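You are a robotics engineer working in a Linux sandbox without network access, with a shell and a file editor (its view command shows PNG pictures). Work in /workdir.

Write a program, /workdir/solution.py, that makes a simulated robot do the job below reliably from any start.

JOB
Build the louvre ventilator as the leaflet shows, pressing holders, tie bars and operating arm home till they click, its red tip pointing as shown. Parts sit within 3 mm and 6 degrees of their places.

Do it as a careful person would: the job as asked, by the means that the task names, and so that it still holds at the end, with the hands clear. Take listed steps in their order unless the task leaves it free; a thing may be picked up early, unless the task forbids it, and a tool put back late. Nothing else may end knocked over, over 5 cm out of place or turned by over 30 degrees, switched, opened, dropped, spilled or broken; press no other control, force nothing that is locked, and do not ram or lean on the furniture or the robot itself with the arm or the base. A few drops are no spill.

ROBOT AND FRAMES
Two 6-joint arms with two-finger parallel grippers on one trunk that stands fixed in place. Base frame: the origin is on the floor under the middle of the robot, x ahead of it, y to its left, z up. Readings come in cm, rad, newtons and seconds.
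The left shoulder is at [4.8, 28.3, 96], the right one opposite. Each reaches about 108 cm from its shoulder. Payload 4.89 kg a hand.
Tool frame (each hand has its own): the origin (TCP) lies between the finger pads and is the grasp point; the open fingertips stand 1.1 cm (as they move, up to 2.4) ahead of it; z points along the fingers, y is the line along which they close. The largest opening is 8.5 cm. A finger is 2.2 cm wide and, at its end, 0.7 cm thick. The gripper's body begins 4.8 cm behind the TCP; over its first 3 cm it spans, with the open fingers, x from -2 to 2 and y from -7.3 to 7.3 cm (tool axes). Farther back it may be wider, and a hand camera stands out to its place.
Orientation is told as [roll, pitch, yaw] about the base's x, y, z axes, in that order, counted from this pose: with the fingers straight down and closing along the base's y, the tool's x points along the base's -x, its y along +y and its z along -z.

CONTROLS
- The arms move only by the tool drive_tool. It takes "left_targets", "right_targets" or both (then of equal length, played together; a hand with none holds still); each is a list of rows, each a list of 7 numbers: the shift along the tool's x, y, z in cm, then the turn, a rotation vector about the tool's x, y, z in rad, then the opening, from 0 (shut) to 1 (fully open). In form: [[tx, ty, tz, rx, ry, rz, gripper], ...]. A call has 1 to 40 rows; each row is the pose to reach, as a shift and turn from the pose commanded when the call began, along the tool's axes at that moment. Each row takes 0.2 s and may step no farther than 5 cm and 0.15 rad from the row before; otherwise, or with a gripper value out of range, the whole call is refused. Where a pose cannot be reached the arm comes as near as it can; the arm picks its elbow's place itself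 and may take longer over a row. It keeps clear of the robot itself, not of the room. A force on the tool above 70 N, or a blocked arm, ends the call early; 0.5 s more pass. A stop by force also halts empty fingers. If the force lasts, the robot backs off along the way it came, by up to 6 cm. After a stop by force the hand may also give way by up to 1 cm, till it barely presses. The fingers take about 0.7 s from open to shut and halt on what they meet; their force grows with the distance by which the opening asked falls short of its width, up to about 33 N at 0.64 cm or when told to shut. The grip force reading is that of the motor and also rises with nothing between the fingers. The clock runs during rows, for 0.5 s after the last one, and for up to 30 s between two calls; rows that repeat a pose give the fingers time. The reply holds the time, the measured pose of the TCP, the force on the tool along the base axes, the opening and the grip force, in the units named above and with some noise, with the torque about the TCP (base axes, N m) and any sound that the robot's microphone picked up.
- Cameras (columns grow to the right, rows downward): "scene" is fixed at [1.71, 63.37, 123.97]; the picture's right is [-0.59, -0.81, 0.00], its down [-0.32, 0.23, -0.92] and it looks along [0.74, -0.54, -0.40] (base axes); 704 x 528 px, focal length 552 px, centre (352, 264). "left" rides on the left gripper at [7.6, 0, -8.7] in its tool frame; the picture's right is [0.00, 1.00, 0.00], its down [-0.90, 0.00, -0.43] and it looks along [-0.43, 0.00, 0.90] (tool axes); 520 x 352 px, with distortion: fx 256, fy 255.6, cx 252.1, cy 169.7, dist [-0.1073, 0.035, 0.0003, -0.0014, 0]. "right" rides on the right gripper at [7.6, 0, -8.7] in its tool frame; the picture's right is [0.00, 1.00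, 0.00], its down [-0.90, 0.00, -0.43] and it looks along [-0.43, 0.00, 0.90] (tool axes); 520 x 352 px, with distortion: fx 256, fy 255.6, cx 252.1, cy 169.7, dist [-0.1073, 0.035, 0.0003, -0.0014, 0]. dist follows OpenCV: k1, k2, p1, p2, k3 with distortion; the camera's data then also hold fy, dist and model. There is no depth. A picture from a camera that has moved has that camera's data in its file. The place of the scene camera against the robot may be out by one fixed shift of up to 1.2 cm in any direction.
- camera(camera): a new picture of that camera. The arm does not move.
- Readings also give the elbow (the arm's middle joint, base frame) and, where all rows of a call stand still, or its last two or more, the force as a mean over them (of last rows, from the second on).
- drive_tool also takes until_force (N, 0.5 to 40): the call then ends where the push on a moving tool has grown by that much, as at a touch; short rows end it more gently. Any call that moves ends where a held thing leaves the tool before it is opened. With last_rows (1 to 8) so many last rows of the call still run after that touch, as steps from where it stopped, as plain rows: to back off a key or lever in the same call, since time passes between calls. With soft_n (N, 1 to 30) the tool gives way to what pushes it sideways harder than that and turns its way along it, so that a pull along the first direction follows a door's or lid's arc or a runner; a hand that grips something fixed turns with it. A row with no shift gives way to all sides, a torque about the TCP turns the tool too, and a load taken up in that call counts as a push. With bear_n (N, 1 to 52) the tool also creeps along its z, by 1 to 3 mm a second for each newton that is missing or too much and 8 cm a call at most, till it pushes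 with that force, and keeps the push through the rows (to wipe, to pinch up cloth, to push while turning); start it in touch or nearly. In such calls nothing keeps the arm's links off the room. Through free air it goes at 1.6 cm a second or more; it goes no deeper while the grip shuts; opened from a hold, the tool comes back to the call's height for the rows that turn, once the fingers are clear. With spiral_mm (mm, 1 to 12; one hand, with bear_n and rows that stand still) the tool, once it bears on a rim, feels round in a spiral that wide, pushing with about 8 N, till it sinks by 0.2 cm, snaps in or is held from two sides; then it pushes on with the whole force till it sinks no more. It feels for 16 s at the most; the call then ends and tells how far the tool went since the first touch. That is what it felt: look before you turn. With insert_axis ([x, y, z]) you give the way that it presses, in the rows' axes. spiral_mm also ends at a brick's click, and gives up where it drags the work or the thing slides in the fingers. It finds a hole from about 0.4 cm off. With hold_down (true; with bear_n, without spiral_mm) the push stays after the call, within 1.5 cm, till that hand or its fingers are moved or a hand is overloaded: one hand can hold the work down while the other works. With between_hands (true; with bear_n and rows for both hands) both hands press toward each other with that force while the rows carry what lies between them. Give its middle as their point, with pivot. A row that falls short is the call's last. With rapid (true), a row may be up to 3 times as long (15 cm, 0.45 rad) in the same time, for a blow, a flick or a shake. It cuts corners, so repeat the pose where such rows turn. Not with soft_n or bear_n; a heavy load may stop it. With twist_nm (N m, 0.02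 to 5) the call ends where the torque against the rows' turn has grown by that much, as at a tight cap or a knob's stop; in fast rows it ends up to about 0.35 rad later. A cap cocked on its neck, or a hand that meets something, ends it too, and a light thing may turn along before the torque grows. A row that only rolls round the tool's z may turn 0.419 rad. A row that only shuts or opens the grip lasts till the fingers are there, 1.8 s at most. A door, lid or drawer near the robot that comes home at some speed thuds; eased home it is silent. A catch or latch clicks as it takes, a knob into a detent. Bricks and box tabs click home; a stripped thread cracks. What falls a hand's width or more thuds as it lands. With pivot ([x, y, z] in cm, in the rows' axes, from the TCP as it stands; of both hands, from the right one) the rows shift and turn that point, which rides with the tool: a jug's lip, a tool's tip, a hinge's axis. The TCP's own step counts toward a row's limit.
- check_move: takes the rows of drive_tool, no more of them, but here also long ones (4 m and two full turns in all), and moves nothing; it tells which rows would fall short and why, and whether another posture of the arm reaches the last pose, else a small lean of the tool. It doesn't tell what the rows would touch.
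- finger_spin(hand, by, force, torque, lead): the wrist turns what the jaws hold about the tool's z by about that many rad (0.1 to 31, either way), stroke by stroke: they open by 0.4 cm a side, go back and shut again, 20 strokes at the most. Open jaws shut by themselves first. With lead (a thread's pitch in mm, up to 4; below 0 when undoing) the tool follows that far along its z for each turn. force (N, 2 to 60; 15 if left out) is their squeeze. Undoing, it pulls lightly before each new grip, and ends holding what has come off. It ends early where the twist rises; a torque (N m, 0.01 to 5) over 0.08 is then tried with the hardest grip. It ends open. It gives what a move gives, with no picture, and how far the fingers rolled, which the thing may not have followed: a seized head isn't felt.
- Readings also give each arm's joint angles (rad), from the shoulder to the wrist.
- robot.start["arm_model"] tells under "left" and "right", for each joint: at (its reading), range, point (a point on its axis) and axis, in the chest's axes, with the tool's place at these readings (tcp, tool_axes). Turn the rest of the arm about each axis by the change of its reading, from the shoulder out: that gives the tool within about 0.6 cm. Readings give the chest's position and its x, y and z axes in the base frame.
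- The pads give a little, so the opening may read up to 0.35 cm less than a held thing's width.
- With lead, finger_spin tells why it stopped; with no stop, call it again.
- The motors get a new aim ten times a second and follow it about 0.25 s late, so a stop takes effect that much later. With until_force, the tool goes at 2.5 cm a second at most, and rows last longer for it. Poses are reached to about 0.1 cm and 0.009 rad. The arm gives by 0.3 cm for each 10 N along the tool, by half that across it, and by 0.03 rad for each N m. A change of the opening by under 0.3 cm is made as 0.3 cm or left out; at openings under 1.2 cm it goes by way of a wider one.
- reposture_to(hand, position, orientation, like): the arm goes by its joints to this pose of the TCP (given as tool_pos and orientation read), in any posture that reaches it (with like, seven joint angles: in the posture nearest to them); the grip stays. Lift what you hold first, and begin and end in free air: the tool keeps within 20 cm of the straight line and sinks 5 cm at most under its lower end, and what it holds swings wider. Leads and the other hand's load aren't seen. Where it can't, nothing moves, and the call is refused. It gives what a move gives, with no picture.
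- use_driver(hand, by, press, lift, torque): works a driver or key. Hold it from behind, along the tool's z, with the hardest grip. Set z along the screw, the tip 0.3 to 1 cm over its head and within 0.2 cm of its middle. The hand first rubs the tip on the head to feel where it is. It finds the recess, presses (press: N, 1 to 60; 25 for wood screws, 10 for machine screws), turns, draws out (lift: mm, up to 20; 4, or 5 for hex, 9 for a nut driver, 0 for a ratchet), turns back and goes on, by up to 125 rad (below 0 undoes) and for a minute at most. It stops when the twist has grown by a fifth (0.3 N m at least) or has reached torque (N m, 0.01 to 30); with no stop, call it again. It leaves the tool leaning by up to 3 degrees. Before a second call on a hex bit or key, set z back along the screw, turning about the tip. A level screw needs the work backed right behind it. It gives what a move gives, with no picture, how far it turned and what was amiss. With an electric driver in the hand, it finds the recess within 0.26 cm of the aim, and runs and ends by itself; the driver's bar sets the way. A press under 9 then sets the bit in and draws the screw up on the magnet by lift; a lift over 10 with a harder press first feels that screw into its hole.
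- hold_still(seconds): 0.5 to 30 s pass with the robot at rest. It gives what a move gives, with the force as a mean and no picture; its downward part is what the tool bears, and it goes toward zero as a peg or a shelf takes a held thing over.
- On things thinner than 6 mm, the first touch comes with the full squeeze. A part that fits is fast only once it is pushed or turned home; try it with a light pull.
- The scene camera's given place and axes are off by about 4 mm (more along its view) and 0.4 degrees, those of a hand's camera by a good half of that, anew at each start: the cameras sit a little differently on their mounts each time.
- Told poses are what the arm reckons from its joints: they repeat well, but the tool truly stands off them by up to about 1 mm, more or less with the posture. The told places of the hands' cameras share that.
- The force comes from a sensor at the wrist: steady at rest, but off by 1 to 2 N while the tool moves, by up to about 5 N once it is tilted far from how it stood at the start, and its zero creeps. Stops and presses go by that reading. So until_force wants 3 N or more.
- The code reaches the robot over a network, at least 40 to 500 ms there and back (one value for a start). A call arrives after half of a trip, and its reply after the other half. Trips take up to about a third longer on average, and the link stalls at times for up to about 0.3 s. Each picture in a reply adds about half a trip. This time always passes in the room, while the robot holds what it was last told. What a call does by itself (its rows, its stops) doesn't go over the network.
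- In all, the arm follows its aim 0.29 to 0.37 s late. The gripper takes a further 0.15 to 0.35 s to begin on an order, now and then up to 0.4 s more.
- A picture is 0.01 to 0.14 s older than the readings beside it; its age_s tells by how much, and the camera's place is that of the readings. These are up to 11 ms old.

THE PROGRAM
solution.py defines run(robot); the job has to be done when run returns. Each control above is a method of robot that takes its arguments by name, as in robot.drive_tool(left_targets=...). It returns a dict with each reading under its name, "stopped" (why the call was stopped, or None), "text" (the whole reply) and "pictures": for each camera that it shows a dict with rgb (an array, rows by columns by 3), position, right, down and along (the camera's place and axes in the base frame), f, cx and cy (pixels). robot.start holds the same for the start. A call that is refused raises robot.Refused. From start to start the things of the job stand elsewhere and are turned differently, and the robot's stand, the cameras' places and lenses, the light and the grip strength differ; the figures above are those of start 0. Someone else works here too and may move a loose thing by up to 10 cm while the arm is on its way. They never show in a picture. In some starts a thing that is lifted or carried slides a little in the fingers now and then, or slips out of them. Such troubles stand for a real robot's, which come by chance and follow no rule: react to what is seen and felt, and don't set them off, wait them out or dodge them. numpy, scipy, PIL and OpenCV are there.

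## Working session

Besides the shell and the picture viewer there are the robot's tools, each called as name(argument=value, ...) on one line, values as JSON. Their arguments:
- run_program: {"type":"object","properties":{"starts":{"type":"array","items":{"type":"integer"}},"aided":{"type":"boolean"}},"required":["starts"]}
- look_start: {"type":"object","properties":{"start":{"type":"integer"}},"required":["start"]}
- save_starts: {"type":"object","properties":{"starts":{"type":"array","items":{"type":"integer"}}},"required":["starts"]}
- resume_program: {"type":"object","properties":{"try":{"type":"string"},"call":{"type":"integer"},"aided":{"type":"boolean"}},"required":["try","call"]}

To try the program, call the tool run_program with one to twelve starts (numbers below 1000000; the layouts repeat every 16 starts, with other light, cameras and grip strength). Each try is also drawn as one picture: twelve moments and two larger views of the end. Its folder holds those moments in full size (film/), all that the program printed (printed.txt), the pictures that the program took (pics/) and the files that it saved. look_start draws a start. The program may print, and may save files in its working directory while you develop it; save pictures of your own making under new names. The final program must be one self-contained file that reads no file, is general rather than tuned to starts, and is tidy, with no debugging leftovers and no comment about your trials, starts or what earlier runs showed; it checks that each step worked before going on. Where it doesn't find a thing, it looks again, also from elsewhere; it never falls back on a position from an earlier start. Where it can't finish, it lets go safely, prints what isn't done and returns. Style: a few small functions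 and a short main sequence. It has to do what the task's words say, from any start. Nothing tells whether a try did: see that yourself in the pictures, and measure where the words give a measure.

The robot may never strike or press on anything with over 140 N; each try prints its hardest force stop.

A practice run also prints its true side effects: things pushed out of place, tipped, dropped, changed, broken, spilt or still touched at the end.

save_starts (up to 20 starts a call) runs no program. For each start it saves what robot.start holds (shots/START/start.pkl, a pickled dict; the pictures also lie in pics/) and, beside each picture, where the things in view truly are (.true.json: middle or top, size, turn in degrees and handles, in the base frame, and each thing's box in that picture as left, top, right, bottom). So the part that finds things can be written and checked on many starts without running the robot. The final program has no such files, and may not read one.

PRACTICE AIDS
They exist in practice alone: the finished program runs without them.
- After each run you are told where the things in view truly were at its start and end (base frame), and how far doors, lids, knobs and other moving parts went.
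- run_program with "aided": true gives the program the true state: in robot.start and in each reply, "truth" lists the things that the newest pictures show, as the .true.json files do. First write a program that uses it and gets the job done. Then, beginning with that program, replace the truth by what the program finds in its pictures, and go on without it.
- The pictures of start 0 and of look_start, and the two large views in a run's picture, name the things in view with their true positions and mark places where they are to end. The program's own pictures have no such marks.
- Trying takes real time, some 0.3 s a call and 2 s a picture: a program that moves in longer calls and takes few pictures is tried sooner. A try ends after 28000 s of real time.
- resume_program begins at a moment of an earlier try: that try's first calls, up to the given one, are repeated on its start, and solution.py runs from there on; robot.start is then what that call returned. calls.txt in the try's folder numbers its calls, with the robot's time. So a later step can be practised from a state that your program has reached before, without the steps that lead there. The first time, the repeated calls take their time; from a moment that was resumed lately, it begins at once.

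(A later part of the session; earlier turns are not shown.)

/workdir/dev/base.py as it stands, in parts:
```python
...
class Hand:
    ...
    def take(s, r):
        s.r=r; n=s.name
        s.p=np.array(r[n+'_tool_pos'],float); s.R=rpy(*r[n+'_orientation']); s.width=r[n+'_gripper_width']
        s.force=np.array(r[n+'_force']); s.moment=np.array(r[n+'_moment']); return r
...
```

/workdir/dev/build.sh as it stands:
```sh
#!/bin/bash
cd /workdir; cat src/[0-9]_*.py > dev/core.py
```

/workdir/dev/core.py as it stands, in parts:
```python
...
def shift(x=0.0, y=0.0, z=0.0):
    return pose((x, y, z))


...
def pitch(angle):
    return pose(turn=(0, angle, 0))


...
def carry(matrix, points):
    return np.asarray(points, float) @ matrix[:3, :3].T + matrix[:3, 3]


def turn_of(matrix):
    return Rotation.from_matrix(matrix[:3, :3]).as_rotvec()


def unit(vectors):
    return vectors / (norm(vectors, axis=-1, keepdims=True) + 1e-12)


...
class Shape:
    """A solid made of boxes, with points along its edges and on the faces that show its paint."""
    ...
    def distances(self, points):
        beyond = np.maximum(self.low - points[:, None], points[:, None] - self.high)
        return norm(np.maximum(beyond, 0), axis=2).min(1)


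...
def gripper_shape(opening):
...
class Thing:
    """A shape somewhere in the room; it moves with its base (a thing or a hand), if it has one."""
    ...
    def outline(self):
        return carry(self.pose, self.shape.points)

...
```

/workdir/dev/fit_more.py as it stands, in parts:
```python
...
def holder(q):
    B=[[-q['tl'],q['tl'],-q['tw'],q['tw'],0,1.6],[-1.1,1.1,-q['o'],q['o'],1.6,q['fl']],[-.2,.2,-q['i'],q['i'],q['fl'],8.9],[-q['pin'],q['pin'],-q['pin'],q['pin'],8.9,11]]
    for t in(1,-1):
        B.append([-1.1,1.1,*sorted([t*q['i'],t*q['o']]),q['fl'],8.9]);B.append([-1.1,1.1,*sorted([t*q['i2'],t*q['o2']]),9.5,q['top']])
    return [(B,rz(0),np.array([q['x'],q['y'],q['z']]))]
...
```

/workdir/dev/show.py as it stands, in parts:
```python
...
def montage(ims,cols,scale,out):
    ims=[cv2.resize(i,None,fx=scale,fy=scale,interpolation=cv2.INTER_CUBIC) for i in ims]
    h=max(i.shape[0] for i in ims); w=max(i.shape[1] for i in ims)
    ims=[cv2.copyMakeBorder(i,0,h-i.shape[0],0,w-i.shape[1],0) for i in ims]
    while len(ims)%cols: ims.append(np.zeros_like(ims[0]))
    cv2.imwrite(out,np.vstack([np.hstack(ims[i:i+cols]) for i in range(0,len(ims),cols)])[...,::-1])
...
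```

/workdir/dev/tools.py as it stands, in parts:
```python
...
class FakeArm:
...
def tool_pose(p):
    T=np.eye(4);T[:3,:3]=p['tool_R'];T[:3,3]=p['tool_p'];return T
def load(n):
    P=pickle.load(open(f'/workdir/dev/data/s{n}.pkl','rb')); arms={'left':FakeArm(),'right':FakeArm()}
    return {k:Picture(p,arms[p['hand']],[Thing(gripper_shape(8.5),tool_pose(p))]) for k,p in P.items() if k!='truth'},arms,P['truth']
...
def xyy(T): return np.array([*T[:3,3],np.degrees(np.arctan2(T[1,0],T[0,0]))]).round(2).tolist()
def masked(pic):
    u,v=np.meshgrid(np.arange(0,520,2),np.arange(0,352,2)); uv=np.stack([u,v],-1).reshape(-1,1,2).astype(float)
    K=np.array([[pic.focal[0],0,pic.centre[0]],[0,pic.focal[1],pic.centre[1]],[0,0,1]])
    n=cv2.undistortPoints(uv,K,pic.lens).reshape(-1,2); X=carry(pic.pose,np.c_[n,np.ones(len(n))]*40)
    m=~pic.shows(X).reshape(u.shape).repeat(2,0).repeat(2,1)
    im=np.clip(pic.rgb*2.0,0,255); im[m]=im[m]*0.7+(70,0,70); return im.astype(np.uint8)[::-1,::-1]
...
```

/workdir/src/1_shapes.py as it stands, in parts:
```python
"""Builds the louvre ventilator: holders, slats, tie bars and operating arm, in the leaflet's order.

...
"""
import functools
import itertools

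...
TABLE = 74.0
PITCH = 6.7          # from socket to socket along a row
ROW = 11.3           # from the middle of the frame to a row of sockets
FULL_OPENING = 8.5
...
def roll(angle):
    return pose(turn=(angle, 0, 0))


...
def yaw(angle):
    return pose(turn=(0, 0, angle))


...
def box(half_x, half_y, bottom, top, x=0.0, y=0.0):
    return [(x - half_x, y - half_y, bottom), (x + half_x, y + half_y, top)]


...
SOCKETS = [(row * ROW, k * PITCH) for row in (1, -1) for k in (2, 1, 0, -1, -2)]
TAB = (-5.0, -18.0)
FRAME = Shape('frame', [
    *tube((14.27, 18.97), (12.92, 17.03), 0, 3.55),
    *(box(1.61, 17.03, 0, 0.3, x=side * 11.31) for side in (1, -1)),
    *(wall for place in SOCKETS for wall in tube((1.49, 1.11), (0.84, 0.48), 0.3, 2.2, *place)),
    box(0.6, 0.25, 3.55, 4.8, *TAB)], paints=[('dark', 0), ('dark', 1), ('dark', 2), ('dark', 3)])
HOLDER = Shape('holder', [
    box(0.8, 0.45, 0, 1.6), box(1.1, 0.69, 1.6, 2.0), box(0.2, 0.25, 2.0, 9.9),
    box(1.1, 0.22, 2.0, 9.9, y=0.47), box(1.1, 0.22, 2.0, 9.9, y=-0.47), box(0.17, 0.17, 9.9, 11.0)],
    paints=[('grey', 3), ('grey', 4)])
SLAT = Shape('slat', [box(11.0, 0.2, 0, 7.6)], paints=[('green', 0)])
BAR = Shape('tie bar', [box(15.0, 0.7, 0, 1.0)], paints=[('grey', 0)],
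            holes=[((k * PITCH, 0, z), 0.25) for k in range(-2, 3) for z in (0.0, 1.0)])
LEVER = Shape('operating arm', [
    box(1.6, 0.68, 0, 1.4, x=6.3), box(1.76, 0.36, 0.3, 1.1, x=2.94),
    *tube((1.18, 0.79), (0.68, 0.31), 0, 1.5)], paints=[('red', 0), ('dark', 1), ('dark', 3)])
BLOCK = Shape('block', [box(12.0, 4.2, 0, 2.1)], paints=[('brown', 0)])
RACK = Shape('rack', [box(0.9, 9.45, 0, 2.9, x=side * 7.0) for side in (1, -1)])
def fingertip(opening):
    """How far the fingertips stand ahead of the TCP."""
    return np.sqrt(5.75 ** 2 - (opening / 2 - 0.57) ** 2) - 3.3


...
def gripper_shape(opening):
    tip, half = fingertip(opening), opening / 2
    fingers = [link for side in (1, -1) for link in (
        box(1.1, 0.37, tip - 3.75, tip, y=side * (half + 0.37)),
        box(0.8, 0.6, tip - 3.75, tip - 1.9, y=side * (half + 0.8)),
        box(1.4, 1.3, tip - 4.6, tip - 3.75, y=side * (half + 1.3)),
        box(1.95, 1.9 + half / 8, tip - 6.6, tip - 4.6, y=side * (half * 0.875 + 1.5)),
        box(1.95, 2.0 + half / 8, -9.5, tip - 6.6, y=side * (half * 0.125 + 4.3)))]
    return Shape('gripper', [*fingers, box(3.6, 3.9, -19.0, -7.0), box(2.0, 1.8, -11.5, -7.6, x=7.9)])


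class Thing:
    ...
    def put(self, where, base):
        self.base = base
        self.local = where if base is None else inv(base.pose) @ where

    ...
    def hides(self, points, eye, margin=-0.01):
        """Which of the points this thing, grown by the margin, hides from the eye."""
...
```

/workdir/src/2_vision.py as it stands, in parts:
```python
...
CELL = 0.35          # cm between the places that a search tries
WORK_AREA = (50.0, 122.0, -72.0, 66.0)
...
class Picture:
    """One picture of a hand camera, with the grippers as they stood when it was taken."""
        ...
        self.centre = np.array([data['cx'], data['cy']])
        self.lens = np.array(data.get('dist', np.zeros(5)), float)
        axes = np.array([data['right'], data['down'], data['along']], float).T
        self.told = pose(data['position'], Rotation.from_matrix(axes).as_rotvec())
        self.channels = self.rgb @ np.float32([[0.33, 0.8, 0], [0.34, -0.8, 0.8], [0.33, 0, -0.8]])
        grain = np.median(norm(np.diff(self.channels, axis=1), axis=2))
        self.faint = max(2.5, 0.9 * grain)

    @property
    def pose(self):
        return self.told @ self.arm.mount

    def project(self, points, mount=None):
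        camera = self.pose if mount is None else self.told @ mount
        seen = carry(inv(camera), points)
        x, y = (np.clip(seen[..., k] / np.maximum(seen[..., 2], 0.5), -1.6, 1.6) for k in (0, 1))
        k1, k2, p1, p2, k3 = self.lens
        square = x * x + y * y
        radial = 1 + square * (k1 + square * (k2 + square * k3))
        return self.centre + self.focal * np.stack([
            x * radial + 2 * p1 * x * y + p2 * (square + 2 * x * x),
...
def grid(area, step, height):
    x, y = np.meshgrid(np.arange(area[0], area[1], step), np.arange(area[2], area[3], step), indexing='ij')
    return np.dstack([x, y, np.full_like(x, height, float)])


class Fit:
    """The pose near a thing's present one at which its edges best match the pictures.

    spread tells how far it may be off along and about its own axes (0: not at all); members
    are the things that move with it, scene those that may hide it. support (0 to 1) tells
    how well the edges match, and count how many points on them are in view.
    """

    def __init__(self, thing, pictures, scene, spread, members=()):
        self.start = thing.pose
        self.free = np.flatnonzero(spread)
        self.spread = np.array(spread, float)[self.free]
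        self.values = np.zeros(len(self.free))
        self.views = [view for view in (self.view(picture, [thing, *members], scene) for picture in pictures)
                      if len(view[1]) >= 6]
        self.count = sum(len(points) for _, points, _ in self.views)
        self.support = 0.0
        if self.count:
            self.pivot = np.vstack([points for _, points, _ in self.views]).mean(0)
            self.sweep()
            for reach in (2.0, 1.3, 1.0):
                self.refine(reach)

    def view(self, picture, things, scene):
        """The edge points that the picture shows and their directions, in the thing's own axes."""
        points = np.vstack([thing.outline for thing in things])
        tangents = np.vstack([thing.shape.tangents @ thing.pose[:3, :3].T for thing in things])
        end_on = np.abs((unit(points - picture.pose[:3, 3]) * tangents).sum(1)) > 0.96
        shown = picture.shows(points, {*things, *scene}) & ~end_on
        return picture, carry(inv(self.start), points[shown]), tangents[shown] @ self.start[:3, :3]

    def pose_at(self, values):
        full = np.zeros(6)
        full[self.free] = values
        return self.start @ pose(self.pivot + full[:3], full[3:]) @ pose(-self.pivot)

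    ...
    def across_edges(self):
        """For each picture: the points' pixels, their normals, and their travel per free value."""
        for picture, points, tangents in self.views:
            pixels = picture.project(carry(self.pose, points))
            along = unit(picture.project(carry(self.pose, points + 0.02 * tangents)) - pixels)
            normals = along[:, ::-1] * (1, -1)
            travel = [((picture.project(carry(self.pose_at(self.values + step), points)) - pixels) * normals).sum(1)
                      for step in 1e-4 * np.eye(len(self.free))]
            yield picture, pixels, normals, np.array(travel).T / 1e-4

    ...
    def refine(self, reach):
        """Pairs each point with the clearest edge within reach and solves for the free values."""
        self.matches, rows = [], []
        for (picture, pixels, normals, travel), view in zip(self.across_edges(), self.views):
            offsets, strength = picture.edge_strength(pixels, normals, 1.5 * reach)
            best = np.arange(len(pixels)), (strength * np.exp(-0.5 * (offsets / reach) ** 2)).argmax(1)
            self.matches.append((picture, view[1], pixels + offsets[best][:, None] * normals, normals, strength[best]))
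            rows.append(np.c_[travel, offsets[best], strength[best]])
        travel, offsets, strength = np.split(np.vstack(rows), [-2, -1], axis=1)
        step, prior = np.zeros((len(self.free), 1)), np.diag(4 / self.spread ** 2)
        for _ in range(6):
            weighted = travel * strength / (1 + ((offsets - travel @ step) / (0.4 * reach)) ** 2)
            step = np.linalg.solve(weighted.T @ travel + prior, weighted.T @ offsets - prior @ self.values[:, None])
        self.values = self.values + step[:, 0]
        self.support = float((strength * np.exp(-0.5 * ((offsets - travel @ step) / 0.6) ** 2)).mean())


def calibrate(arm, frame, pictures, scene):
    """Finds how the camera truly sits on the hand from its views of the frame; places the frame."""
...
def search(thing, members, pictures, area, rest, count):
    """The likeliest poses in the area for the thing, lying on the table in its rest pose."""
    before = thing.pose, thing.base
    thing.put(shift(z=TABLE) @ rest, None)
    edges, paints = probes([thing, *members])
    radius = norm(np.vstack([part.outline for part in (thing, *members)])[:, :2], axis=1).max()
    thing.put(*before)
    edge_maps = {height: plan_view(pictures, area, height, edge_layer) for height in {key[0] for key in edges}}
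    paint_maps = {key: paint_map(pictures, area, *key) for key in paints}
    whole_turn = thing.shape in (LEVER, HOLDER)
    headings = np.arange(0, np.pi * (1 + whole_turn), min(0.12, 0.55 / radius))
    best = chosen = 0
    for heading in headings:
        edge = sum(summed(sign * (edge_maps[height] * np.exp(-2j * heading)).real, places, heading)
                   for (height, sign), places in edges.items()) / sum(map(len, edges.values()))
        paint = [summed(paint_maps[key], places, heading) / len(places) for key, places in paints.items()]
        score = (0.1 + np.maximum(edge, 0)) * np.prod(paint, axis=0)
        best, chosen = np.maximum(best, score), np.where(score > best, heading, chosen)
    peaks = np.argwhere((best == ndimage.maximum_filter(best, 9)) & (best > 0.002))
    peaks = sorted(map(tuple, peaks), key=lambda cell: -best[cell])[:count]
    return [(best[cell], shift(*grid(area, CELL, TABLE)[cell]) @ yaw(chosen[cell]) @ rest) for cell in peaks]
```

```bash
cd /workdir/src && python3 - <<'EOF'
s=open('2_vision.py').read()
s=s.replace('''    spread tells how far it may be off along and about its own axes (0: not at all); members
    are the things that move with it, scene those that may hide it. support (0 to 1) tells
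    how well the edges match, and count how many points on them are in view.
    """

    def __init__(self, thing, pictures, scene, spread, members=()):
        self.start = thing.pose
''','''    spread tells how far it may be off along and about its own axes, or those of the pose axes
    (0: not at all); members are the things that move with it, scene those that may hide it.
    support (0 to 1) tells how well the edges match, count how many points on them are in view.
    """

    def __init__(self, thing, pictures, scene, spread, members=(), axes=None):
        self.start = thing.pose if axes is None else axes
        self.pose = thing.pose
''')
s=s.replace('''            self.pivot = np.vstack([points for _, points, _ in self.views]).mean(0)
            self.sweep()
            for reach in (2.0, 1.3, 1.0):
                self.refine(reach)
''','''            self.pivot = np.vstack([points for _, points, _ in self.views]).mean(0) * (axes is None)
            self.sweep()
            for reach in (2.0, 1.3, 1.0):
                self.refine(reach)
            self.pose = self.pose_at(self.values) @ inv(self.start) @ self.pose
''')
s=s.replace('''    @property
    def pose(self):
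        return self.pose_at(self.values) if self.count else self.start

''','')
s=s.replace('''        for picture, points, tangents in self.views:
            pixels = picture.project(carry(self.pose, points))
            along = unit(picture.project(carry(self.pose, points + 0.02 * tangents)) - pixels)
''','''        here = self.pose_at(self.values)
        for picture, points, tangents in self.views:
            pixels = picture.project(carry(here, points))
            along = unit(picture.project(carry(here, points + 0.02 * tangents)) - pixels)
''')
s=s.replace("in the thing's own axes.","in the axes of the fit.")
s=s.replace("return [(best[cell], shift(*grid(area, CELL, TABLE)[cell]) @ yaw(chosen[cell]) @ rest) for cell in peaks]","places = grid(area, CELL, TABLE)\n    return [shift(*places[cell]) @ yaw(chosen[cell]) @ rest for cell in peaks]")
open('2_vision.py','w').write(s)
EOF
cat > 3_arms.py <<'EOF'
# ---------------------------------------------------------------- arms

DOWN = pitch(np.pi)                      # fingers straight down, camera on the robot's side
CAMERA = shift(7.6, 0, -8.7) @ pitch(-0.4453)
REACH = 80.6                             # shoulder to wrist, a little short of the stretched arm
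ROLL_LIMIT = 2.98
LINK_RADII = np.array([4.5, 7.5, 3.0, 5.5, 7.0, 7.0, 7.0, 6.0, 6.0, 6.0, 7.5, 7.5])


class Trouble(Exception):
    """A step did not work."""


def between(start, goal, fraction):
    step = inv(start) @ goal
    return start @ pose(fraction * step[:3, 3], fraction * turn_of(step))


def subdivided(start, poses, stride=4.0):
    """The way from start through the poses, in steps that one row may take."""
    way = []
    for goal in poses:
        step = inv(start) @ goal
        count = int(max(norm(step[:3, 3]) / stride, norm(turn_of(step)) / 0.125)) + 1
        way += [between(start, goal, k / count) for k in range(1, count + 1)]
        start = goal
    return way


def sweep(start, goal, long_way):
    """Poses from start to goal that turn about the vertical, so that what is held stays upright."""
    relative = goal @ inv(start)
    *_, z, w = Rotation.from_matrix(relative[:3, :3]).as_quat(canonical=True)
    spin = 2 * np.arctan2(z, w)
    rest = turn_of(yaw(-spin) @ relative)
    spin -= long_way * np.copysign(2 * np.pi, spin)
    offset = goal[:3, 3] - start[:3, 3]
    count = int(max(norm(offset) / 3.6, (abs(spin) + norm(rest)) / 0.115)) + 1
    return [pose(start[:3, 3] + t * offset) @ yaw(t * spin) @ pose(turn=t * rest) @ pose(turn=turn_of(start))
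            for t in np.linspace(0, 1, count + 1)]


class Arm:
    """One arm: its readings, what it can reach, and its plain moves."""

    def __init__(self, robot, name):
        self.robot, self.name = robot, name
        self.side = 1 if name == 'left' else -1
        self.shoulder = np.add(robot.start['chest position'], (6.0, 42.0 * self.side, 0.0))
        self.parking = shift(52, 52 * self.side, 106) @ DOWN
        self.mount = np.eye(4)
        self.opening = FULL_OPENING
        self.part = None
        self.clicks = 0
        self.read(robot.start)

    def read(self, reply):
        turn = Rotation.from_euler('xyz', reply[f'{self.name}_orientation']).as_rotvec()
        self.pose = pose(reply[f'{self.name}_tool_pos'], turn) @ DOWN
        self.load = np.array([*reply[f'{self.name}_force'], *reply[f'{self.name}_moment']], float)
        self.width = reply[f'{self.name}_gripper_width']
        self.stopped = reply['stopped']
        self.clicks += any(line.startswith('heard') and ('snap' in line or 'click' in line)
                           for line in reply['text'].splitlines())

    def gripper(self, tool=None, opening=None):
        opening = np.clip(self.width if opening is None else opening, 0, FULL_OPENING)
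        return Thing(gripper_shape(round(float(opening), 1)), self.pose if tool is None else tool)

    def posture(self, tool):
        """For a pose of the tool: the reach to spare, the last joint's angle, and points on the arm."""
        tip, ahead = tool[:3, 3], tool[:3, 2]
        third = tip - 24.2 * ahead
        flat = (third - self.shoulder)[:2]
        swing = np.arctan2(flat[1], flat[0]) + self.side * np.arcsin(13.4 / max(norm(flat), 14))
        across = np.array([-np.sin(swing), np.cos(swing), 0])
        link = unit(np.cross(ahead, across))
        second = third - 10 * link
        first = second + 13.4 * self.side * across
        span, outward = norm(first - self.shoulder), unit(first - self.shoulder)
        along = (42.5 ** 2 - 39.2 ** 2 + span ** 2) / (2 * span)
        elbow = self.shoulder + along * outward + np.sqrt(max(42.5 ** 2 - along ** 2, 0)) * np.cross(outward, across)
        points = np.array([tip, tip - 6 * ahead, (tool @ CAMERA)[:3, 3], tip - 15 * ahead, third, second,
                           *np.linspace(first, elbow, 5), elbow - 13.8 * self.side * across])
        return REACH - span, np.arctan2(tool[:3, 1] @ link, -tool[:3, 0] @ link), points

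    def spare(self, tool):
        """The reach to spare at a pose; below zero if the arm or its last joint cannot get there."""
        spare, angle, _ = self.posture(tool)
        return min(spare, 20 * (ROLL_LIMIT - abs(angle)), 40 * (0.9 - abs(tool[1, 2])))

    def within_reach(self, tool):
        """The pose, drawn level toward the shoulder as far as needed to reach it."""
        for _ in range(3):
            inward = unit((self.shoulder - tool[:3, 3]) * (1, 1, 0))
            tool = pose(inward * 1.1 * max(0, 0.3 - self.posture(tool)[0])) @ tool
        return tool

    def gap(self, tool, other, other_tool=None):
        """The room between this arm, with its tool at that pose, and the other arm."""
        mine, theirs = self.posture(tool)[2], other.posture(other.pose if other_tool is None else other_tool)[2]
        return (norm(mine[:, None] - theirs, axis=2) - LINK_RADII[:, None] - LINK_RADII).min()

    def drive(self, poses, hold=2, stride=4.0, **options):
        """Moves the tool through the poses and stays for some rows; false if it was stopped."""
        way = subdivided(self.pose, poses, stride)
        way += way[-1:] * hold
        while way:
            steps = [inv(self.pose) @ goal for goal in way[:40]]
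            steps = list(itertools.takewhile(lambda step: norm(turn_of(step)) < 1.5, steps))
            rows = [[*map(float, (*step[:3, 3], *turn_of(step))), self.opening / FULL_OPENING] for step in steps]
            self.read(self.robot.drive_tool(**{f'{self.name}_targets': rows}, **options))
            if self.stopped:
                return False
            way = subdivided(self.pose, way[len(steps):], stride + 0.5)
        return True

    def settle(self, goal, points=((0, 0, 0),), tolerance=0.05, tries=4):
        """Moves to the goal, and again until the points (in the tool's axes) are as near as asked."""
        for _ in range(tries):
            if not self.drive([goal]):
                raise Trouble(f'the {self.name} arm was stopped: {self.stopped}')
            if norm((carry(self.pose, points) - carry(goal, points)) * (1, 1, 0.4), axis=1).max() < tolerance:
                return

    def set_opening(self, opening):
        self.opening = opening
        self.drive([self.pose])

    def rise(self, height):
        """Straight up as far as the arm reaches, then drawn in toward the shoulder."""
        return self.drive([self.within_reach(shift(z=z) @ self.pose) for z in np.linspace(0, height, 4)[1:]], stride=2.5)


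EOF
cat > 4_bench.py <<'EOF'
# ---------------------------------------------------------------- the bench

ABOVE_ALL = TABLE + 13.0                 # a little over the tallest part
ON_TABLE = (0.8, 0.8, 0, 0, 0, 0.05)     # how far a thing may be off where it was last seen


class Bench:
    """Both arms and everything known to be on the table."""

    def __init__(self, robot):
        self.robot = robot
        self.arms = [Arm(robot, 'left'), Arm(robot, 'right')]
        self.things = []
        self.frame = Thing(FRAME, np.eye(4))
        self.far_limit = np.inf

    def other(self, arm):
        return self.arms[arm is self.arms[0]]

    def members(self, thing):
        return [member for member in self.things if member.base is thing]

    # moving

    def clearance(self, arm, tool, opening=None, things=None, limit=1.5):
        """The room between the arm at that pose, with what it holds, and the things and the table."""
        moving = [arm.gripper(tool, opening)]
        if arm.part:
            moving.append(Thing(arm.part.shape, tool @ arm.part.local))
        wrist = arm.posture(tool)[2][4:8]
        lowest = min(wrist[:, 2].min() - 7, *(thing.outline[:, 2].min() for thing in moving))
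        room = min(limit, lowest - TABLE + 0.25)
        if lowest < ABOVE_ALL + 0.2:
            for thing in self.things if things is None else things:
                if thing is not arm.part:
                    room = min(room, thing.distance(wrist, limit + 7) - 7, *(thing.gap(body, limit) for body in moving))
        return room

    def drawn_back(self, arm, tool):
        """The pose, drawn toward the robot so that it is in reach and keeps off the leaflet."""
        points = np.vstack([arm.gripper(tool).outline, *([carry(tool @ arm.part.local, arm.part.shape.points)]
                                                         if arm.part else [])])
        excess = (points[:, 0] - self.far_limit - 0.3 * (points[:, 2] - ABOVE_ALL)).max()
        return arm.within_reach(shift(x=-max(0, excess)) @ tool)

    def route(self, arm, goal):
        """Poses that lead to the goal clear of all things."""
        needed = min(0.8, self.clearance(arm, arm.pose) - 0.1, self.clearance(arm, goal) - 0.1)
        for lift, long_way in itertools.product((0, 4, 9, 15), (False, True)):
            middle = [self.drawn_back(arm, shift(z=lift) @ tool) for tool in sweep(arm.pose, goal, long_way)]
            way = subdivided(arm.pose, [*middle, goal])
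            angles = np.array([arm.posture(tool)[1] for tool in (arm.pose, *way)])
            if np.abs(np.diff(angles)).max() < 1 and all(self.clearance(arm, tool) >= needed for tool in way):
                return way
        raise Trouble(f'no clear way for the {arm.name} arm')

    def travel(self, arm, goal):
        """Takes the tool to a pose above the things; the other arm first makes way if need be."""
        way, other = self.route(arm, goal), self.other(arm)
        if min(arm.gap(tool, other) for tool in way) < 2.5:
            self.park(other)
        if not arm.drive(way):
            raise Trouble(f'the {arm.name} arm was stopped: {arm.stopped}')

    def park(self, arm):
        if not arm.drive(self.route(arm, arm.parking)):
            raise Trouble(f'the {arm.name} arm was stopped: {arm.stopped}')

    # looking

    def picture(self, arm):
        data = self.robot.camera(camera=arm.name)['pictures'][arm.name]
        return Picture(data, arm, [hand.gripper() for hand in self.arms])

    def picture_from(self, arm, tool):
        arm.opening = FULL_OPENING
        self.travel(arm, arm.within_reach(tool))
        return self.picture(arm)

    def overview(self, back=0.0):
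        """Pictures of the whole table from high up."""
        return [self.picture_from(arm, shift(x - back, y * arm.side, 110) @ DOWN) for arm in self.arms
                for x, y in ((60, 44), (80, 42), (78, 14), (60, 14))]

    def views_of(self, point, headings):
        """Pictures of a place on the table from several sides, by the arm that is nearer to it."""
        arm = self.arms[int(point[1] < self.frame.middle[1])]
        views = [self.drawn_back(arm, looking_at((*point[:2], TABLE + 3), 34, heading, 0.15)) for heading in headings]
        return [self.picture_from(arm, tool) for tool in views]

    def locate(self, thing, pictures, area=WORK_AREA, rests=(np.eye(4),)):
        """Searches the area for a thing that lies on the table; true if it is there for certain."""
        members = self.members(thing)
        scene = [other for other in self.things if other is not thing and other not in members]
        before, fits = (thing.pose, thing.base), []
        for rest in rests:
            candidates = search(thing, members, pictures, area, rest, 40)
            free = (where for where in candidates if not overlaps(Thing(thing.shape, where), scene))
            for where in itertools.islice(free, 6):
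                thing.put(where, None)
                length = np.ptp(thing.outline, axis=0).max()
                spread = (0.8 + 1.7 * (thing.shape in (BAR, RACK)), 0.8, 0, 0, 0, 1.2 / length)
                fits.append(Fit(thing, pictures, scene, spread, members, axes=where @ inv(rest)))
        best = max(fits, key=lambda fit: fit.support * (fit.count > 40), default=None)
        found = best is not None and best.count > 40 and best.support > SURE[thing.shape]
        thing.put(*((best.pose, None) if found else before))
        if found and thing not in self.things:
            self.things.append(thing)
        return found

    def look_for(self, thing, pictures=(), near=None):
        """Finds a thing in the pictures, else in new ones from about where it was, else anywhere."""
        if pictures and self.locate(thing, pictures):
            return
        if near is not None:
            half = 14 + np.ptp(thing.shape.points, axis=0).max() / 2
            area = (near[0] - half, near[0] + half, near[1] - half, near[1] + half)
            if self.locate(thing, self.views_of(near, (-0.7, 0, 0.7)), area):
                return
        if not any(self.locate(thing, self.overview(back)) for back in (0, 7)):
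            raise Trouble(f'cannot find the {thing.shape.name}')

    def survey(self):
        """Finds the frame, calibrates both hand cameras on it, and finds all the parts."""
        for arm in self.arms:
            arm.rise(110 - arm.pose[2, 3])
        pictures = self.overview()
        self.look_for(self.frame, pictures)
        self.frame.put(self.frame.pose @ yaw(np.pi * (self.frame.pose[0, 0] < 0)), None)
        self.far_limit = self.frame.middle[0] + 19
        for arm in self.arms:
            self.calibrate_camera(arm)
        block, rack = Thing(BLOCK, np.eye(4)), Thing(RACK, np.eye(4))
        stock = [(block, [Thing(HOLDER, shift(5.0 * k, 2.3 * side, 0.5), block) for k in range(-2, 3) for side in (1, -1)]),
                 (rack, [Thing(SLAT, shift(0, 4.0 * k, 0.8), rack) for k in range(-2, 3)]),
                 *((Thing(shape, np.eye(4)), []) for shape in (LEVER, BAR, BAR))]
        for thing, members in stock:
            self.things += members
            self.look_for(thing, pictures)

    def calibrate_camera(self, arm):
        views = ((-3, 34, 0, 0), (-4, 30, -1.3, 0), (-6, 29, 0, -0.3), (-6, 29, 1.2, 0), (3, 31, 0, 0.45))
        for _ in range(3):
            pictures = [self.picture_from(arm, looking_at(self.frame.middle + (x, 0, 0), distance, heading * arm.side, tilt))
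                        for x, distance, heading, tilt in views]
            if calibrate(arm, self.frame, pictures, self.things):
                return
            self.look_for(self.frame, pictures, self.frame.middle)
        raise Trouble(f'cannot calibrate the {arm.name} camera')


SURE = {FRAME: 0.42, BLOCK: 0.42, RACK: 0.5, BAR: 0.58, LEVER: 0.52, HOLDER: 0.45, SLAT: 0.45}


def looking_at(point, distance, heading, tilt):
    """The pose of a tool, turned and tilted forward so, whose camera has the point in its middle."""
    return pose(point) @ yaw(heading) @ pitch(-tilt) @ DOWN @ pose(turn=turn_of(CAMERA)) @ shift(z=-distance) @ inv(CAMERA)


def overlaps(thing, others):
    """Whether the thing stands in any of the others."""
    core = (thing.shape.low + thing.shape.high) / 2 + np.linspace(-0.45, 0.45, 25)[:, None, None] * (
        thing.shape.high - thing.shape.low)
    return any(other.distance(carry(thing.pose, core.reshape(-1, 3)), 0.1) == 0 for other in others)


EOF
```

```text
(no output)
```

```bash
cd /workdir/src && python3 - <<'EOF'
s=open('1_shapes.py').read()
s=s.replace('''        box(1.4, 1.3, tip - 4.6, tip - 3.75, y=side * (half + 1.3)),
''','''        box(1.4, 0.9, tip - 4.15, tip - 3.75, y=side * (half + 0.9)),
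        box(1.4, 1.25, tip - 4.6, tip - 4.15, y=side * (half + 1.25)),
''')
s=s.replace("import functools\n","import collections\nimport functools\n")
open('1_shapes.py','w').write(s)
s=open('2_vision.py').read()
s=s.replace('''        self.support = float((strength * np.exp(-0.5 * ((offsets - travel @ step) / 0.6) ** 2)).mean())
''','''        matched = strength * np.exp(-0.5 * ((offsets - travel @ step) / 0.6) ** 2)
        telling = np.abs(travel) + 0.02 * np.abs(travel).mean(0) + 1e-9
        self.support = float(matched.mean())
        self.weakest = float(((matched * telling).sum(0) / telling.sum(0)).min())
''')
s=s.replace("        self.support = 0.0\n","        self.support = self.weakest = 0.0\n")
open('2_vision.py','w').write(s)
s=open('4_bench.py').read()
s=s.replace("room = min(limit, lowest - TABLE + 0.25)","room = min(limit, lowest - TABLE + 0.45)")
s=s.replace('''        arm.opening = FULL_OPENING
        self.travel(arm, arm.within_reach(tool))''','''        if not arm.part:
            arm.opening = FULL_OPENING
        self.travel(arm, arm.within_reach(tool))''')
s=s.replace('''    def survey(self):''','''    def confirm(self, thing, pictures, spread=ON_TABLE, members=()):
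        """Corrects where a thing is if the pictures show it about there; false if they do not."""
        fit = Fit(thing, pictures, self.things, spread, members)
        there = fit.count > 25 and fit.weakest > SURE[thing.shape] - 0.12
        if there:
            thing.put(fit.pose, thing.base)
        return there

    def post_watcher(self, arm, part, tools):
        """Sets the other hand where it best sees the part from the side; false if there is no room."""
        watcher, options = self.other(arm), []
        hiding = [thing for thing in self.things if thing is not arm.part] + [part, arm.gripper(tools[-1])]
        for aside, tilt, distance in itertools.product((0, 0.4, 0.8, -0.4), (0.45, 0.65), (25, 30, 36, 44)):
            tool = looking_at(part.middle + (0, 0, 2.5), distance, arm.side * (np.pi / 2 - aside), tilt)
            if watcher.spare(tool) > 0 and min(watcher.gap(tool, arm, at) for at in tools) > 3.5:
                hidden = np.any([thing.hides(part.outline, (tool @ CAMERA)[:3, 3]) for thing in hiding], axis=0)
                options.append(((~hidden).mean() * np.cos(0.7 * aside) / distance ** 0.7, tool))
        for _, tool in sorted(options, key=lambda option: -option[0]):
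            if self.clearance(watcher, tool) >= 1.2:
                way = self.route(watcher, tool)
                if min(watcher.gap(step, arm) for step in way) > 2:
                    return watcher.drive(way)
        return False

    def look_at_work(self, arm, watched):
        """Pictures of the work by this hand and the watching one, both tied to the frame."""
        pictures = [self.picture(arm)]
        if not self.confirm(self.frame, pictures):
            raise Moved(self.frame)
        if watched:
            side = self.picture(self.other(arm))
            fit = Fit(self.frame, [side], self.things, (0.3, 0.3, 0.15, 0.002, 0.002, 0.004))
            if fit.count > 100 and fit.support > SURE[FRAME]:
                side.told = self.frame.pose @ inv(fit.pose) @ side.told
            pictures.append(side)
        return pictures

    def survey(self):''')
open('4_bench.py','w').write(s)
s=open('3_arms.py').read()
s=s.replace('''def between(start''','''class Moved(Trouble):
    """A thing is no longer where it was."""

    def __init__(self, thing):
        super().__init__(f'the {thing.shape.name} is not where it was')
        self.thing = thing


def between(start''')
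open('3_arms.py','w').write(s)
EOF
cat > 5_work.py <<'EOF'
# ---------------------------------------------------------------- taking parts

Grasp = collections.namedtuple('Grasp', 'cost hold width lean')
Plan = collections.namedtuple('Plan', 'arm part grasp flip')


def grasp(cost, point, width, heading, tilt, lean=0.0):
    """A way to hold a part: the tool's pose in the part's axes, and a lean while closing on it."""
    return Grasp(cost, pose(point) @ yaw(heading) @ pitch(-np.radians(tilt)) @ DOWN, width, np.radians(lean))


def low_grasp(cost, x, width, heading, tilt, lean=0.0):
    """A grasp of a flat part, with the fingertips just clear of what it lies on."""
    tip = pitch(-np.radians(tilt))[[0, 2], :3] @ (0, 0, -fingertip(width))
    height = 0.14 - tip[1] + 1.1 * abs(np.sin(np.radians(tilt))) + 1.4 * abs(np.sin(np.radians(lean)))
    return grasp(cost, (x - 0.55 * tip[0] * np.cos(heading), 0, height), width, heading, tilt, lean)


HALF_TURNS = (0.0, np.pi)
GRASPS = {
    HOLDER: [grasp(cost, (0, 0, 8.9), 1.38, heading, tilt)
             for heading in HALF_TURNS for tilt, cost in ((28, 0), (36, 0.8), (20, 1.2), (44, 2.5))],
    SLAT: [grasp(0.35 * abs(x) + abs(tilt) / 15, (x, 0, 6.6), 0.4, heading, tilt)
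           for heading in HALF_TURNS for x in (0, -2, 2, -4, 4, -6, 6) for tilt in (0, 10, 20, -15, -30, -40)],
    BAR: [low_grasp(0.3 * abs(x) + (tilt / 25) ** 2 + 0.3 * abs(lean), x, 1.4, heading, tilt, lean)
          for heading in HALF_TURNS for x in PITCH * np.array((-0.5, 0.5, -1.5, 1.5))
          for tilt in (0, 12, 24, -12, -24, -36, -45) for lean in (0, -12, 12)],
    LEVER: [low_grasp((tilt / 20) ** 2, 0, 1.58, heading, tilt) for heading in HALF_TURNS for tilt in (0, 15, 30, -15, -30)],
}
SLACK = 1.15         # how much wider than the part the fingers open


def closing_pose(part, grasp):
    """Where the tool is when it closes on the part."""
    foot = shift(grasp.hold[0, 3], 0, 0.5)
    return part.pose @ (foot @ roll(grasp.lean) @ inv(foot) if grasp.lean else np.eye(4)) @ grasp.hold


def lifted(tool, thing, least=0.0):
    """The tool raised so far that the thing, rising with it, clears all that stands on the table."""
    return shift(z=max(least, ABOVE_ALL - thing.outline[:, 2].min())) @ tool


def choose(bench, parts, target):
    """The easiest choice of arm, part and grasp that can both take the part and set it at the target."""
    shape, options = parts[0].shape, []
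    for arm, grasp, flip in itertools.product(bench.arms, GRASPS[shape], HALF_TURNS[:1 + (shape is not LEVER)]):
        placed = Thing(shape, target @ yaw(flip))
        end = placed.pose @ grasp.hold
        spare_at_end = min(arm.spare(end), arm.spare(lifted(end, placed, 3.0)))
        for part in parts if spare_at_end > 0 else ():
            start = closing_pose(part, grasp)
            spare = min(spare_at_end, arm.spare(start), arm.spare(lifted(start, part)))
            cost = grasp.cost + 0.4 * max(0, 5 - spare) + 0.03 * norm(start[:3, 3] - arm.shoulder)
            cost += 0.3 * norm(turn_of(end @ inv(DOWN)))
            if spare > 0:
                options.append((cost, Plan(arm, part, grasp, flip), start, end, placed))
    for _, plan, start, end, placed in sorted(options, key=lambda option: option[0]):
        opening, others = plan.grasp.width + SLACK, [thing for thing in bench.things if thing is not plan.part]
        if (bench.clearance(plan.arm, start, opening, others) > 0.45
                and bench.clearance(plan.arm, end, opening, [*others, placed]) > 0.45):
            return plan
    return None


def take(bench, plan):
    """Looks at the part once more, closes on it and lifts it clear."""
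    arm, part, grasp, _ = plan
    start = closing_pose(part, grasp)
    pictures = [bench.picture_from(arm, lifted(start, arm.gripper(start, 0), 4.0))]
    stand = part.base if part.base and part.base.shape in (BLOCK, RACK) else None
    if stand and not bench.confirm(stand, pictures, members=bench.members(stand)):
        raise Moved(stand)
    if not bench.confirm(part, pictures, (0.3, 0.3, 0, 0, 0, 0.02) if stand else (0.8, 0.8, 0, 0, 0, 0.08)):
        raise Moved(part)
    start = closing_pose(part, grasp)
    arm.opening = grasp.width + SLACK
    arm.drive([shift(z=arm.pose[2, 3] - start[2, 3]) @ start], hold=4)
    if not arm.drive([shift(z=0.5) @ start], until_force=9):
        arm.rise(12)
        raise Moved(stand or part)
    arm.settle(start, tolerance=0.08, tries=3)
    miss = inv(arm.pose) @ start
    arm.set_opening(0)
    if abs(arm.width - grasp.width) > 0.3:
        release(arm, grasp.width)
        raise Moved(stand or part)
    upright = lifted(arm.pose @ inv(miss) @ inv(start) @ part.pose @ grasp.hold, part)
    arm.part = part
    part.put(arm.pose @ pose(miss[:3, 3] * (1, 0, 1), turn_of(miss) * (0, 1, 0)) @ inv(grasp.hold), arm)
    arm.drive([shift(z=3) @ arm.pose, arm.within_reach(upright)], stride=2.5)
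    check_hold(arm, grasp)


def check_hold(arm, grasp):
    if arm.width < grasp.width - 0.25:
        raise Dropped(arm)


def release(arm, width):
    """Opens the fingers a little and takes the hand straight up, above all things."""
    arm.part = None
    arm.set_opening(width + SLACK)
    arm.rise(max(3.5, ABOVE_ALL + 0.5 - arm.gripper().outline[:, 2].min()))


# ---------------------------------------------------------------- fitting parts

# entry: how far above its seat a part first meets it; steps: the depths past that at which it
# is felt whether it has caught; touch: the force that tells so; pressed: where to press it home.
Joint = collections.namedtuple('Joint', 'entry steps touch pressed')
JOINTS = {
    HOLDER: Joint(1.6, (0.25, 0.7), 2.6, [(0, 0, 9.9)]),
    SLAT: Joint(7.8, (0.1, 0.3, 0.55, 0.9), 1.7, []),
    BAR: Joint(1.1, (0.2, 0.5), 2.6, [(PITCH * k, 0, 1.0) for k in (0.5, -0.5, 1.5, -1.5)]),
    LEVER: Joint(1.2, (0.25, 0.6), 2.6, [(0, 0, 1.5)]),
}
OUTWARD_LEAN = 0.005     # the holders lean apart by a hair, which lets the slats in more easily


class Place:
    """Where a part belongs, in the frame's axes; holders are the places that it rests in."""

    def __init__(self, name, shape, local, holders=()):
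        self.name, self.shape, self.local, self.holders = name, shape, local, holders
        self.part = None

    def target(self, frame):
        """The place as the frame lies now, lined up with the tops of its holders."""
        if not self.holders or not all(holder.part for holder in self.holders):
            return frame.pose @ self.local
        tops = [carry(inv(frame.pose @ self.local) @ holder.part.pose, (0, 0, 10.4)) for holder in self.holders]
        along, across, _ = np.transpose(tops)
        slope = np.polyfit(along, across, 1)[0]
        return frame.pose @ self.local @ pose((along.mean(), across.mean(), 0), (0, 0, slope))


def leaflet():
    """The places in the leaflet's order."""
    holders = [Place(f'holder {k + 1}', HOLDER, shift(x, y, 0.6) @ pitch(np.sign(x) * OUTWARD_LEAN))
               for k, (x, y) in enumerate(SOCKETS)]
    rows = holders[:5], holders[5:]
    slats = [Place(f'slat {k + 1}', SLAT, shift(0, SOCKETS[k][1], 2.6), pair) for k, pair in enumerate(zip(*rows))]
    bars = [Place(f'{name} tie bar', BAR, shift(x, 0, 10.5) @ yaw(np.pi / 2), row)
            for name, x, row in zip(('far', 'near'), (ROW, -ROW), rows)]
    return [*holders, *slats, *bars, Place('operating arm', LEVER, shift(*TAB, 3.6))]


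def tool_for(arm, target, height=0.0):
    """The tool's pose that puts the held part at that height over the target."""
    return shift(z=height) @ target @ inv(arm.part.local)


def measure_hold(bench, arm, pictures):
    """Corrects how the part sits in the fingers; tells by how much it was off."""
    part, before = arm.part, arm.part.outline
    for spread in ((0.4, 0.2, 0.4, 0.006, 0.04, 0.006), (1.6, 0.2, 1.6, 0.006, 0.2, 0.006)):
        fit = Fit(part, pictures, bench.things, spread, axes=arm.pose)
        if fit.weakest > SURE[part.shape] - 0.12:
            part.put(fit.pose, arm)
            return norm(part.outline - before, axis=1).max()
    raise Trouble(f'cannot see how the {part.shape.name} sits in the fingers')


def line_up(bench, plan, place):
    """Brings the held part to just over its place, as both cameras see it."""
    arm, part, grasp, flip = plan
    height = JOINTS[part.shape].entry + (1.5 if part.shape in (HOLDER, LEVER) else 2.2)

    def target():
        return place.target(bench.frame) @ yaw(flip)

    bench.travel(arm, arm.within_reach(lifted(tool_for(arm, target()), Thing(part.shape, target()), height)))
    check_hold(arm, grasp)
    bench.look_at_work(arm, False)
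    watched = bench.post_watcher(arm, Thing(part.shape, shift(z=height) @ target()),
                                 [arm.pose, tool_for(arm, target()), tool_for(arm, target(), height)])
    for _ in range(4):
        if not arm.drive([tool_for(arm, target(), height)], until_force=6):
            arm.rise(1.5)
        check_hold(arm, grasp)
        if measure_hold(bench, arm, bench.look_at_work(arm, watched)) < 0.35 and not arm.stopped:
            return target(), watched
    raise Trouble(f'the {part.shape.name} does not come to rest over its place')


def feel_in(arm, target):
    """Lowers the part into the mouth of its place, stepping aside whenever it catches."""
    joint, shape = JOINTS[arm.part.shape], arm.part.shape
    ends = carry(arm.part.local, [shape.low.min(0), shape.high.max(0)])
    ring = [(radius * np.cos(angle), radius * np.sin(angle)) for radius in (0.1, 0.2)
            for angle in np.pi / 2 * np.array((0, 2, 1, 3, 0.5, 2.5, 1.5, 3.5))]
    offset = np.zeros(2)
    for attempt in range(12):
        goal = shift(*offset) @ target
        arm.settle(tool_for(arm, goal, joint.entry + 0.35), ends, 0.06)
        rest = arm.load
        for depth in joint.steps:
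            arm.drive([tool_for(arm, goal, joint.entry - depth)], stride=0.25)
            push = arm.load - rest
            if push[2] > joint.touch or shape is SLAT and abs(push[4]) > 0.18:
                break
        else:
            return goal, rest
        arm.drive([shift(z=0.9) @ arm.pose])
        caught_at = -100 * push[4] / max(push[2], 1) + arm.pose[0, 3] - goal[0, 3]
        offset = offset - (0.07 * np.sign(caught_at), 0) if shape is SLAT else np.array(ring[attempt])
    raise Trouble(f'the {shape.name} does not go in')


def push_down(arm, goal, rest, limit, lowest):
    """Pushes straight down in small steps until a click, the force limit or the lowest height."""
    clicks = arm.clicks
    while arm.clicks == clicks and arm.load[2] - rest[2] < limit and arm.pose[2, 3] > lowest:
        level = shift(z=arm.pose[2, 3] - goal[2, 3]) @ goal
        if not arm.drive([shift(z=-0.3) @ between(arm.pose, level, 0.7)], stride=0.2):
            break
    if not arm.stopped:
        arm.drive([shift(z=max(0, arm.load[2] - rest[2] - 2) / 18) @ arm.pose])
    return arm.clicks > clicks


def slide_down(arm, goal, rest):
    """Lowers a slat down its channels until it stands on their floor."""
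    for height in (5.8, 4.4, 3.0, 1.6, 0.5, 0.2, 0.0, -0.2):
        arm.drive([tool_for(arm, goal, height)], stride=0.5)
        if arm.load[2] - rest[2] > (1.5 if height < 0.3 else 9):
            break
    if arm.part.pose[2, 3] - goal[2, 3] > 0.45:
        arm.rise(9 - height)
        raise Trouble('the slat jams in its holders')


def press_home(bench, arm, part, tool):
    """Presses the part down with the shut fingers, holding the hand as it did when placing it."""
    shut = arm.gripper(pose(turn=turn_of(tool)), 0).outline
    tips = shut[shut[:, 2] < shut[:, 2].min() + 0.1].mean(0)
    for spot in JOINTS[part.shape].pressed:
        goal = pose(carry(part.pose, spot) - tips, turn_of(tool))
        if arm.spare(goal) < 0:
            continue
        arm.drive([shift(z=arm.pose[2, 3] - goal[2, 3]) @ goal])
        arm.drive([shift(z=0.5) @ goal], until_force=6)
        arm.set_opening(0)
        clicked = push_down(arm, goal, arm.load, 52, goal[2, 3] - 1.2)
        release(arm, 0.5)
        if clicked:
            return True
    return False


def is_seated(bench, part, place, pictures):
    """Measures where the released part is; true if that is its place."""
    spread = {HOLDER: (0, 0, 0.8, 0.04, 0.04, 0), SLAT: (0.3, 0.2, 1.0, 0, 0.04, 0),
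              BAR: (0.3, 0.3, 1.0, 0, 0.05, 0.01), LEVER: (0.2, 0.2, 1.0, 0, 0.06, 0.08)}[part.shape]
    fit = Fit(part, pictures, bench.things, spread, axes=part.pose)
    if fit.weakest < SURE[part.shape] - 0.12:
        raise Moved(part)
    part.put(fit.pose, bench.frame)
    return abs(part.pose[2, 3] - place.target(bench.frame)[2, 3]) < 0.22


def install(bench, plan, place):
    """Fits the held part, lets go, and checks that it is home."""
    arm, part, grasp, flip = plan
    target, watched = line_up(bench, plan, place)
    goal, rest = feel_in(arm, target)
    tool = tool_for(arm, goal)
    if part.shape is SLAT:
        slide_down(arm, goal, rest)
    fast = part.shape is SLAT or push_down(arm, tool, rest, 28, tool[2, 3] - 0.6)
    part.put(target, bench.frame)
    release(arm, grasp.width)
    fast = fast or press_home(bench, arm, part, tool)
    arm.set_opening(FULL_OPENING)
    if not is_seated(bench, part, place, bench.look_at_work(arm, watched)) or not fast:
        raise Trouble(f'the {place.name} is not home')
    place.part = part


# ---------------------------------------------------------------- the job

class Dropped(Trouble):
    """The part has left the fingers."""

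    def __init__(self, arm):
        super().__init__(f'the {arm.part.shape.name} slipped out of the fingers')
        self.arm = arm


def loose_parts(bench, places, shape):
    return [thing for thing in bench.things if thing.shape is shape and all(thing is not place.part for place in places)]


def fill(bench, places, place):
    for _ in range(4):
        try:
            plan = choose(bench, loose_parts(bench, places, place.shape), place.target(bench.frame))
            if plan is None:
                raise Trouble(f'no way to bring a {place.shape.name} to its place')
            take(bench, plan)
            return install(bench, plan, place)
        except Moved as moved:
            if moved.thing.shape not in (BLOCK, RACK, BAR, LEVER) or moved.thing.base:
                raise
            bench.look_for(moved.thing, near=moved.thing.middle)
    raise Trouble(f'the {place.name} could not be fitted')


def run(robot):
    bench, places = Bench(robot), leaflet()
    try:
        bench.survey()
        for place in places:
            fill(bench, places, place)
    except Trouble as trouble:
        print(f'Stopped: {trouble}. Not done:', ', '.join(place.name for place in places if not place.part))
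    for arm in bench.arms:
        bench.park(arm)
EOF
../dev/build.sh; cd ../dev
cat > mock.py <<'EOF'
"""planning check without the robot: true layouts from the survey pictures, kinematic moves only"""
from tools import *
class Mock:
    def __init__(s): s.start=pickle.load(open('/workdir/shots/0/start.pkl','rb'))
def layout(n):
    import os
    f=f'/workdir/dev/data/lay{n}.pkl'
    b=Bench(Mock())
    block, rack = Thing(BLOCK, np.eye(4)), Thing(RACK, np.eye(4))
    stock = [(b.frame,[]),(block, [Thing(HOLDER, shift(5.0 * k, 2.3 * side, 0.5), block) for k in range(-2, 3) for side in (1, -1)]),
             (rack, [Thing(SLAT, shift(0, 4.0 * k, 0.8), rack) for k in range(-2, 3)]),*((Thing(shape, np.eye(4)), []) for shape in (LEVER, BAR, BAR))]
    if not os.path.exists(f):
        P,arms,truth=load(n); S=[p for k,p in P.items() if k[1] in 'ABCD']
        for t,m in stock:
            b.things+=m; ok=b.locate(t,S)
            if t is b.frame:
                t.put(t.pose@yaw(np.pi*(t.pose[0,0]<0)),None)
                for h in 'lr':
                    V=[p for k,p in P.items() if k[0]==h and k[1] in 'k']; calibrate(V[0].arm,t,V,[])
            if not ok: print('NOT FOUND',t.shape.name)
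        pickle.dump([t.pose for t,m in stock],open(f,'wb'))
    b.things=[]
    for (t,m),T in zip(stock,pickle.load(open(f,'rb'))): t.put(T,None); b.things+=[t,*m]
    b.far_limit=b.frame.middle[0]+19
    for a in b.arms: a.pose=a.parking; a.width=8.5
    return b
def describe(plan):
    h=plan.grasp.hold; tilt=np.degrees(np.arcsin(-h[2,0]))
    return f"{plan.arm.name[0]}{tilt:.0f}"+(f"x{h[0,3]:.0f}" if abs(h[0,3])>.9 else '')+(f"L{np.degrees(plan.grasp.lean):.0f}" if plan.grasp.lean else '')
if __name__=='__main__':
  for n in map(int,sys.argv[1:]):
    b=layout(n); places=leaflet(); out=[]; t0=time.time()
    for pl in places:
        parts=loose_parts(b,places,pl.shape); T=pl.target(b.frame); plan=choose(b,parts,T)
        if plan is None: out.append('NONE'); part=parts[0]; part.put(T,b.frame)
        else: out.append(describe(plan)); part=plan.part; part.put(T@yaw(plan.flip),b.frame)
        pl.part=part
    print(n,xyy(b.frame.pose)[:2],' '.join(out),f'{time.time()-t0:.0f}s')
EOF
python3 mock.py 9 1 3 6 7 13 15
```

```text
9 [77.0, 0.08] NONE r36 NONE r28 NONE r28 NONE r28 NONE r28 l0 l0 l0 l10 l10 r-24x4 r12x-4L-12 NONE 3s
1 [76.95, 5.02] NONE NONE NONE r28 NONE r28 NONE r28 NONE r28 l0 l0 l0 l0 l10 r24x4 r12x-4 NONE 3s
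3 [82.02, -5.04] NONE r28 NONE r28 NONE r28 NONE r28 NONE r28 l0 l10 l10x2 l10x2 l-15x6 r-36x-4 r0x3 NONE 2s
6 [82.01, 14.99] NONE NONE NONE l28 NONE l28 NONE r28 NONE r28 l0 l0 l0 l0 l10 NONE r24x4 NONE 2s
7 [82.05, -0.04] NONE r36 NONE r28 NONE r28 NONE r28 NONE r28 l0 l0 l10 l10x-2 l20x-2 r-45x4L-12 r0x-3 NONE 2s
13 [76.99, 5.04] NONE l28 NONE r28 NONE r28 NONE r28 NONE r28 l0 l0 l0 l0 l10 r24x4 r0x-3 NONE 2s
15 [86.98, 9.99] NONE l36 NONE r44 NONE r28 NONE r28 NONE r28 l0 l0 l10 l10x-2 l20x-2 NONE r0x3 NONE 1s
```

```bash
cd /workdir/dev; cat > t4.py <<'EOF'
from mock import *
b=layout(9); H=[t for t in b.things if t.shape is HOLDER]; part=H[0]; arm=b.arms[1]
for g in GRASPS[HOLDER][:4]:
    s=closing_pose(part,g); G=arm.gripper(s,g.width+SLACK)
    gaps=[(round(t.gap(G,1.5),2),i) for i,t in enumerate(H) if t is not part]
    t=H[min(gaps)[1]]; X=carry(inv(s),t.outline); d=np.array([Shape('',[[l,h]]).distances(X).min() for l,h in zip(G.shape.low,G.shape.high)])
    print(sorted(gaps)[:3],d.round(2))
P=pickle.load(open('../runs/006_start0/x.pkl','rb')); print(list(P))
s=pickle.load(open('../shots/0/start.pkl','rb'))
EOF
python3 t4.py; cat > t5.py <<'EOF'
from tools import *
import glob
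a=FakeArm(); ims=[]
P=pickle.load(open('../runs/006_start0/x.pkl','rb')); k=[k for k in P if 'above' in k][0]
cal=pickle.load(open('frame3.pkl','rb'))[1]
for p,w in ((P[k],1.4),(pickle.load(open('data/s3.pkl','rb'))['rk0'],8.5)):
    pic=Picture(p,a,[Thing(gripper_shape(w),tool_pose(p))]); ims.append(masked(pic))
montage(ims,2,1.5,'../view/a.png')
EOF
python3 t5.py
```

```text
[(np.float64(0.26), 1), (1.5, 2), (1.5, 3)] [5.16 5.36 5.16 5.18 4.54 6.86 1.92 1.26 0.86 0.43 0.26 2.26 5.1  8.51]
[(np.float64(0.34), 1), (1.5, 2), (1.5, 3)] [5.16 5.36 5.16 5.18 4.54 6.85 1.92 1.26 0.86 0.38 0.39 2.39 5.24 8.6 ]
[(np.float64(0.16), 1), (1.5, 2), (1.5, 3)] [5.16 5.36 5.16 5.19 4.55 6.88 1.92 1.26 0.87 0.5  0.16 2.16 5.01 8.46]
[(np.float64(0.32), 1), (1.5, 2), (1.5, 3)] [5.16 5.36 5.16 5.18 4.54 6.85 1.92 1.26 0.86 0.36 0.56 2.56 5.41 8.72]
['above0', 'above1', 'above2', 'above3', 'above4', 'above5', 'above6', 'above7', 'above8', 'above9', 'v0', 'v1', 'v2', 'v3', 'v4', 'v5']
```

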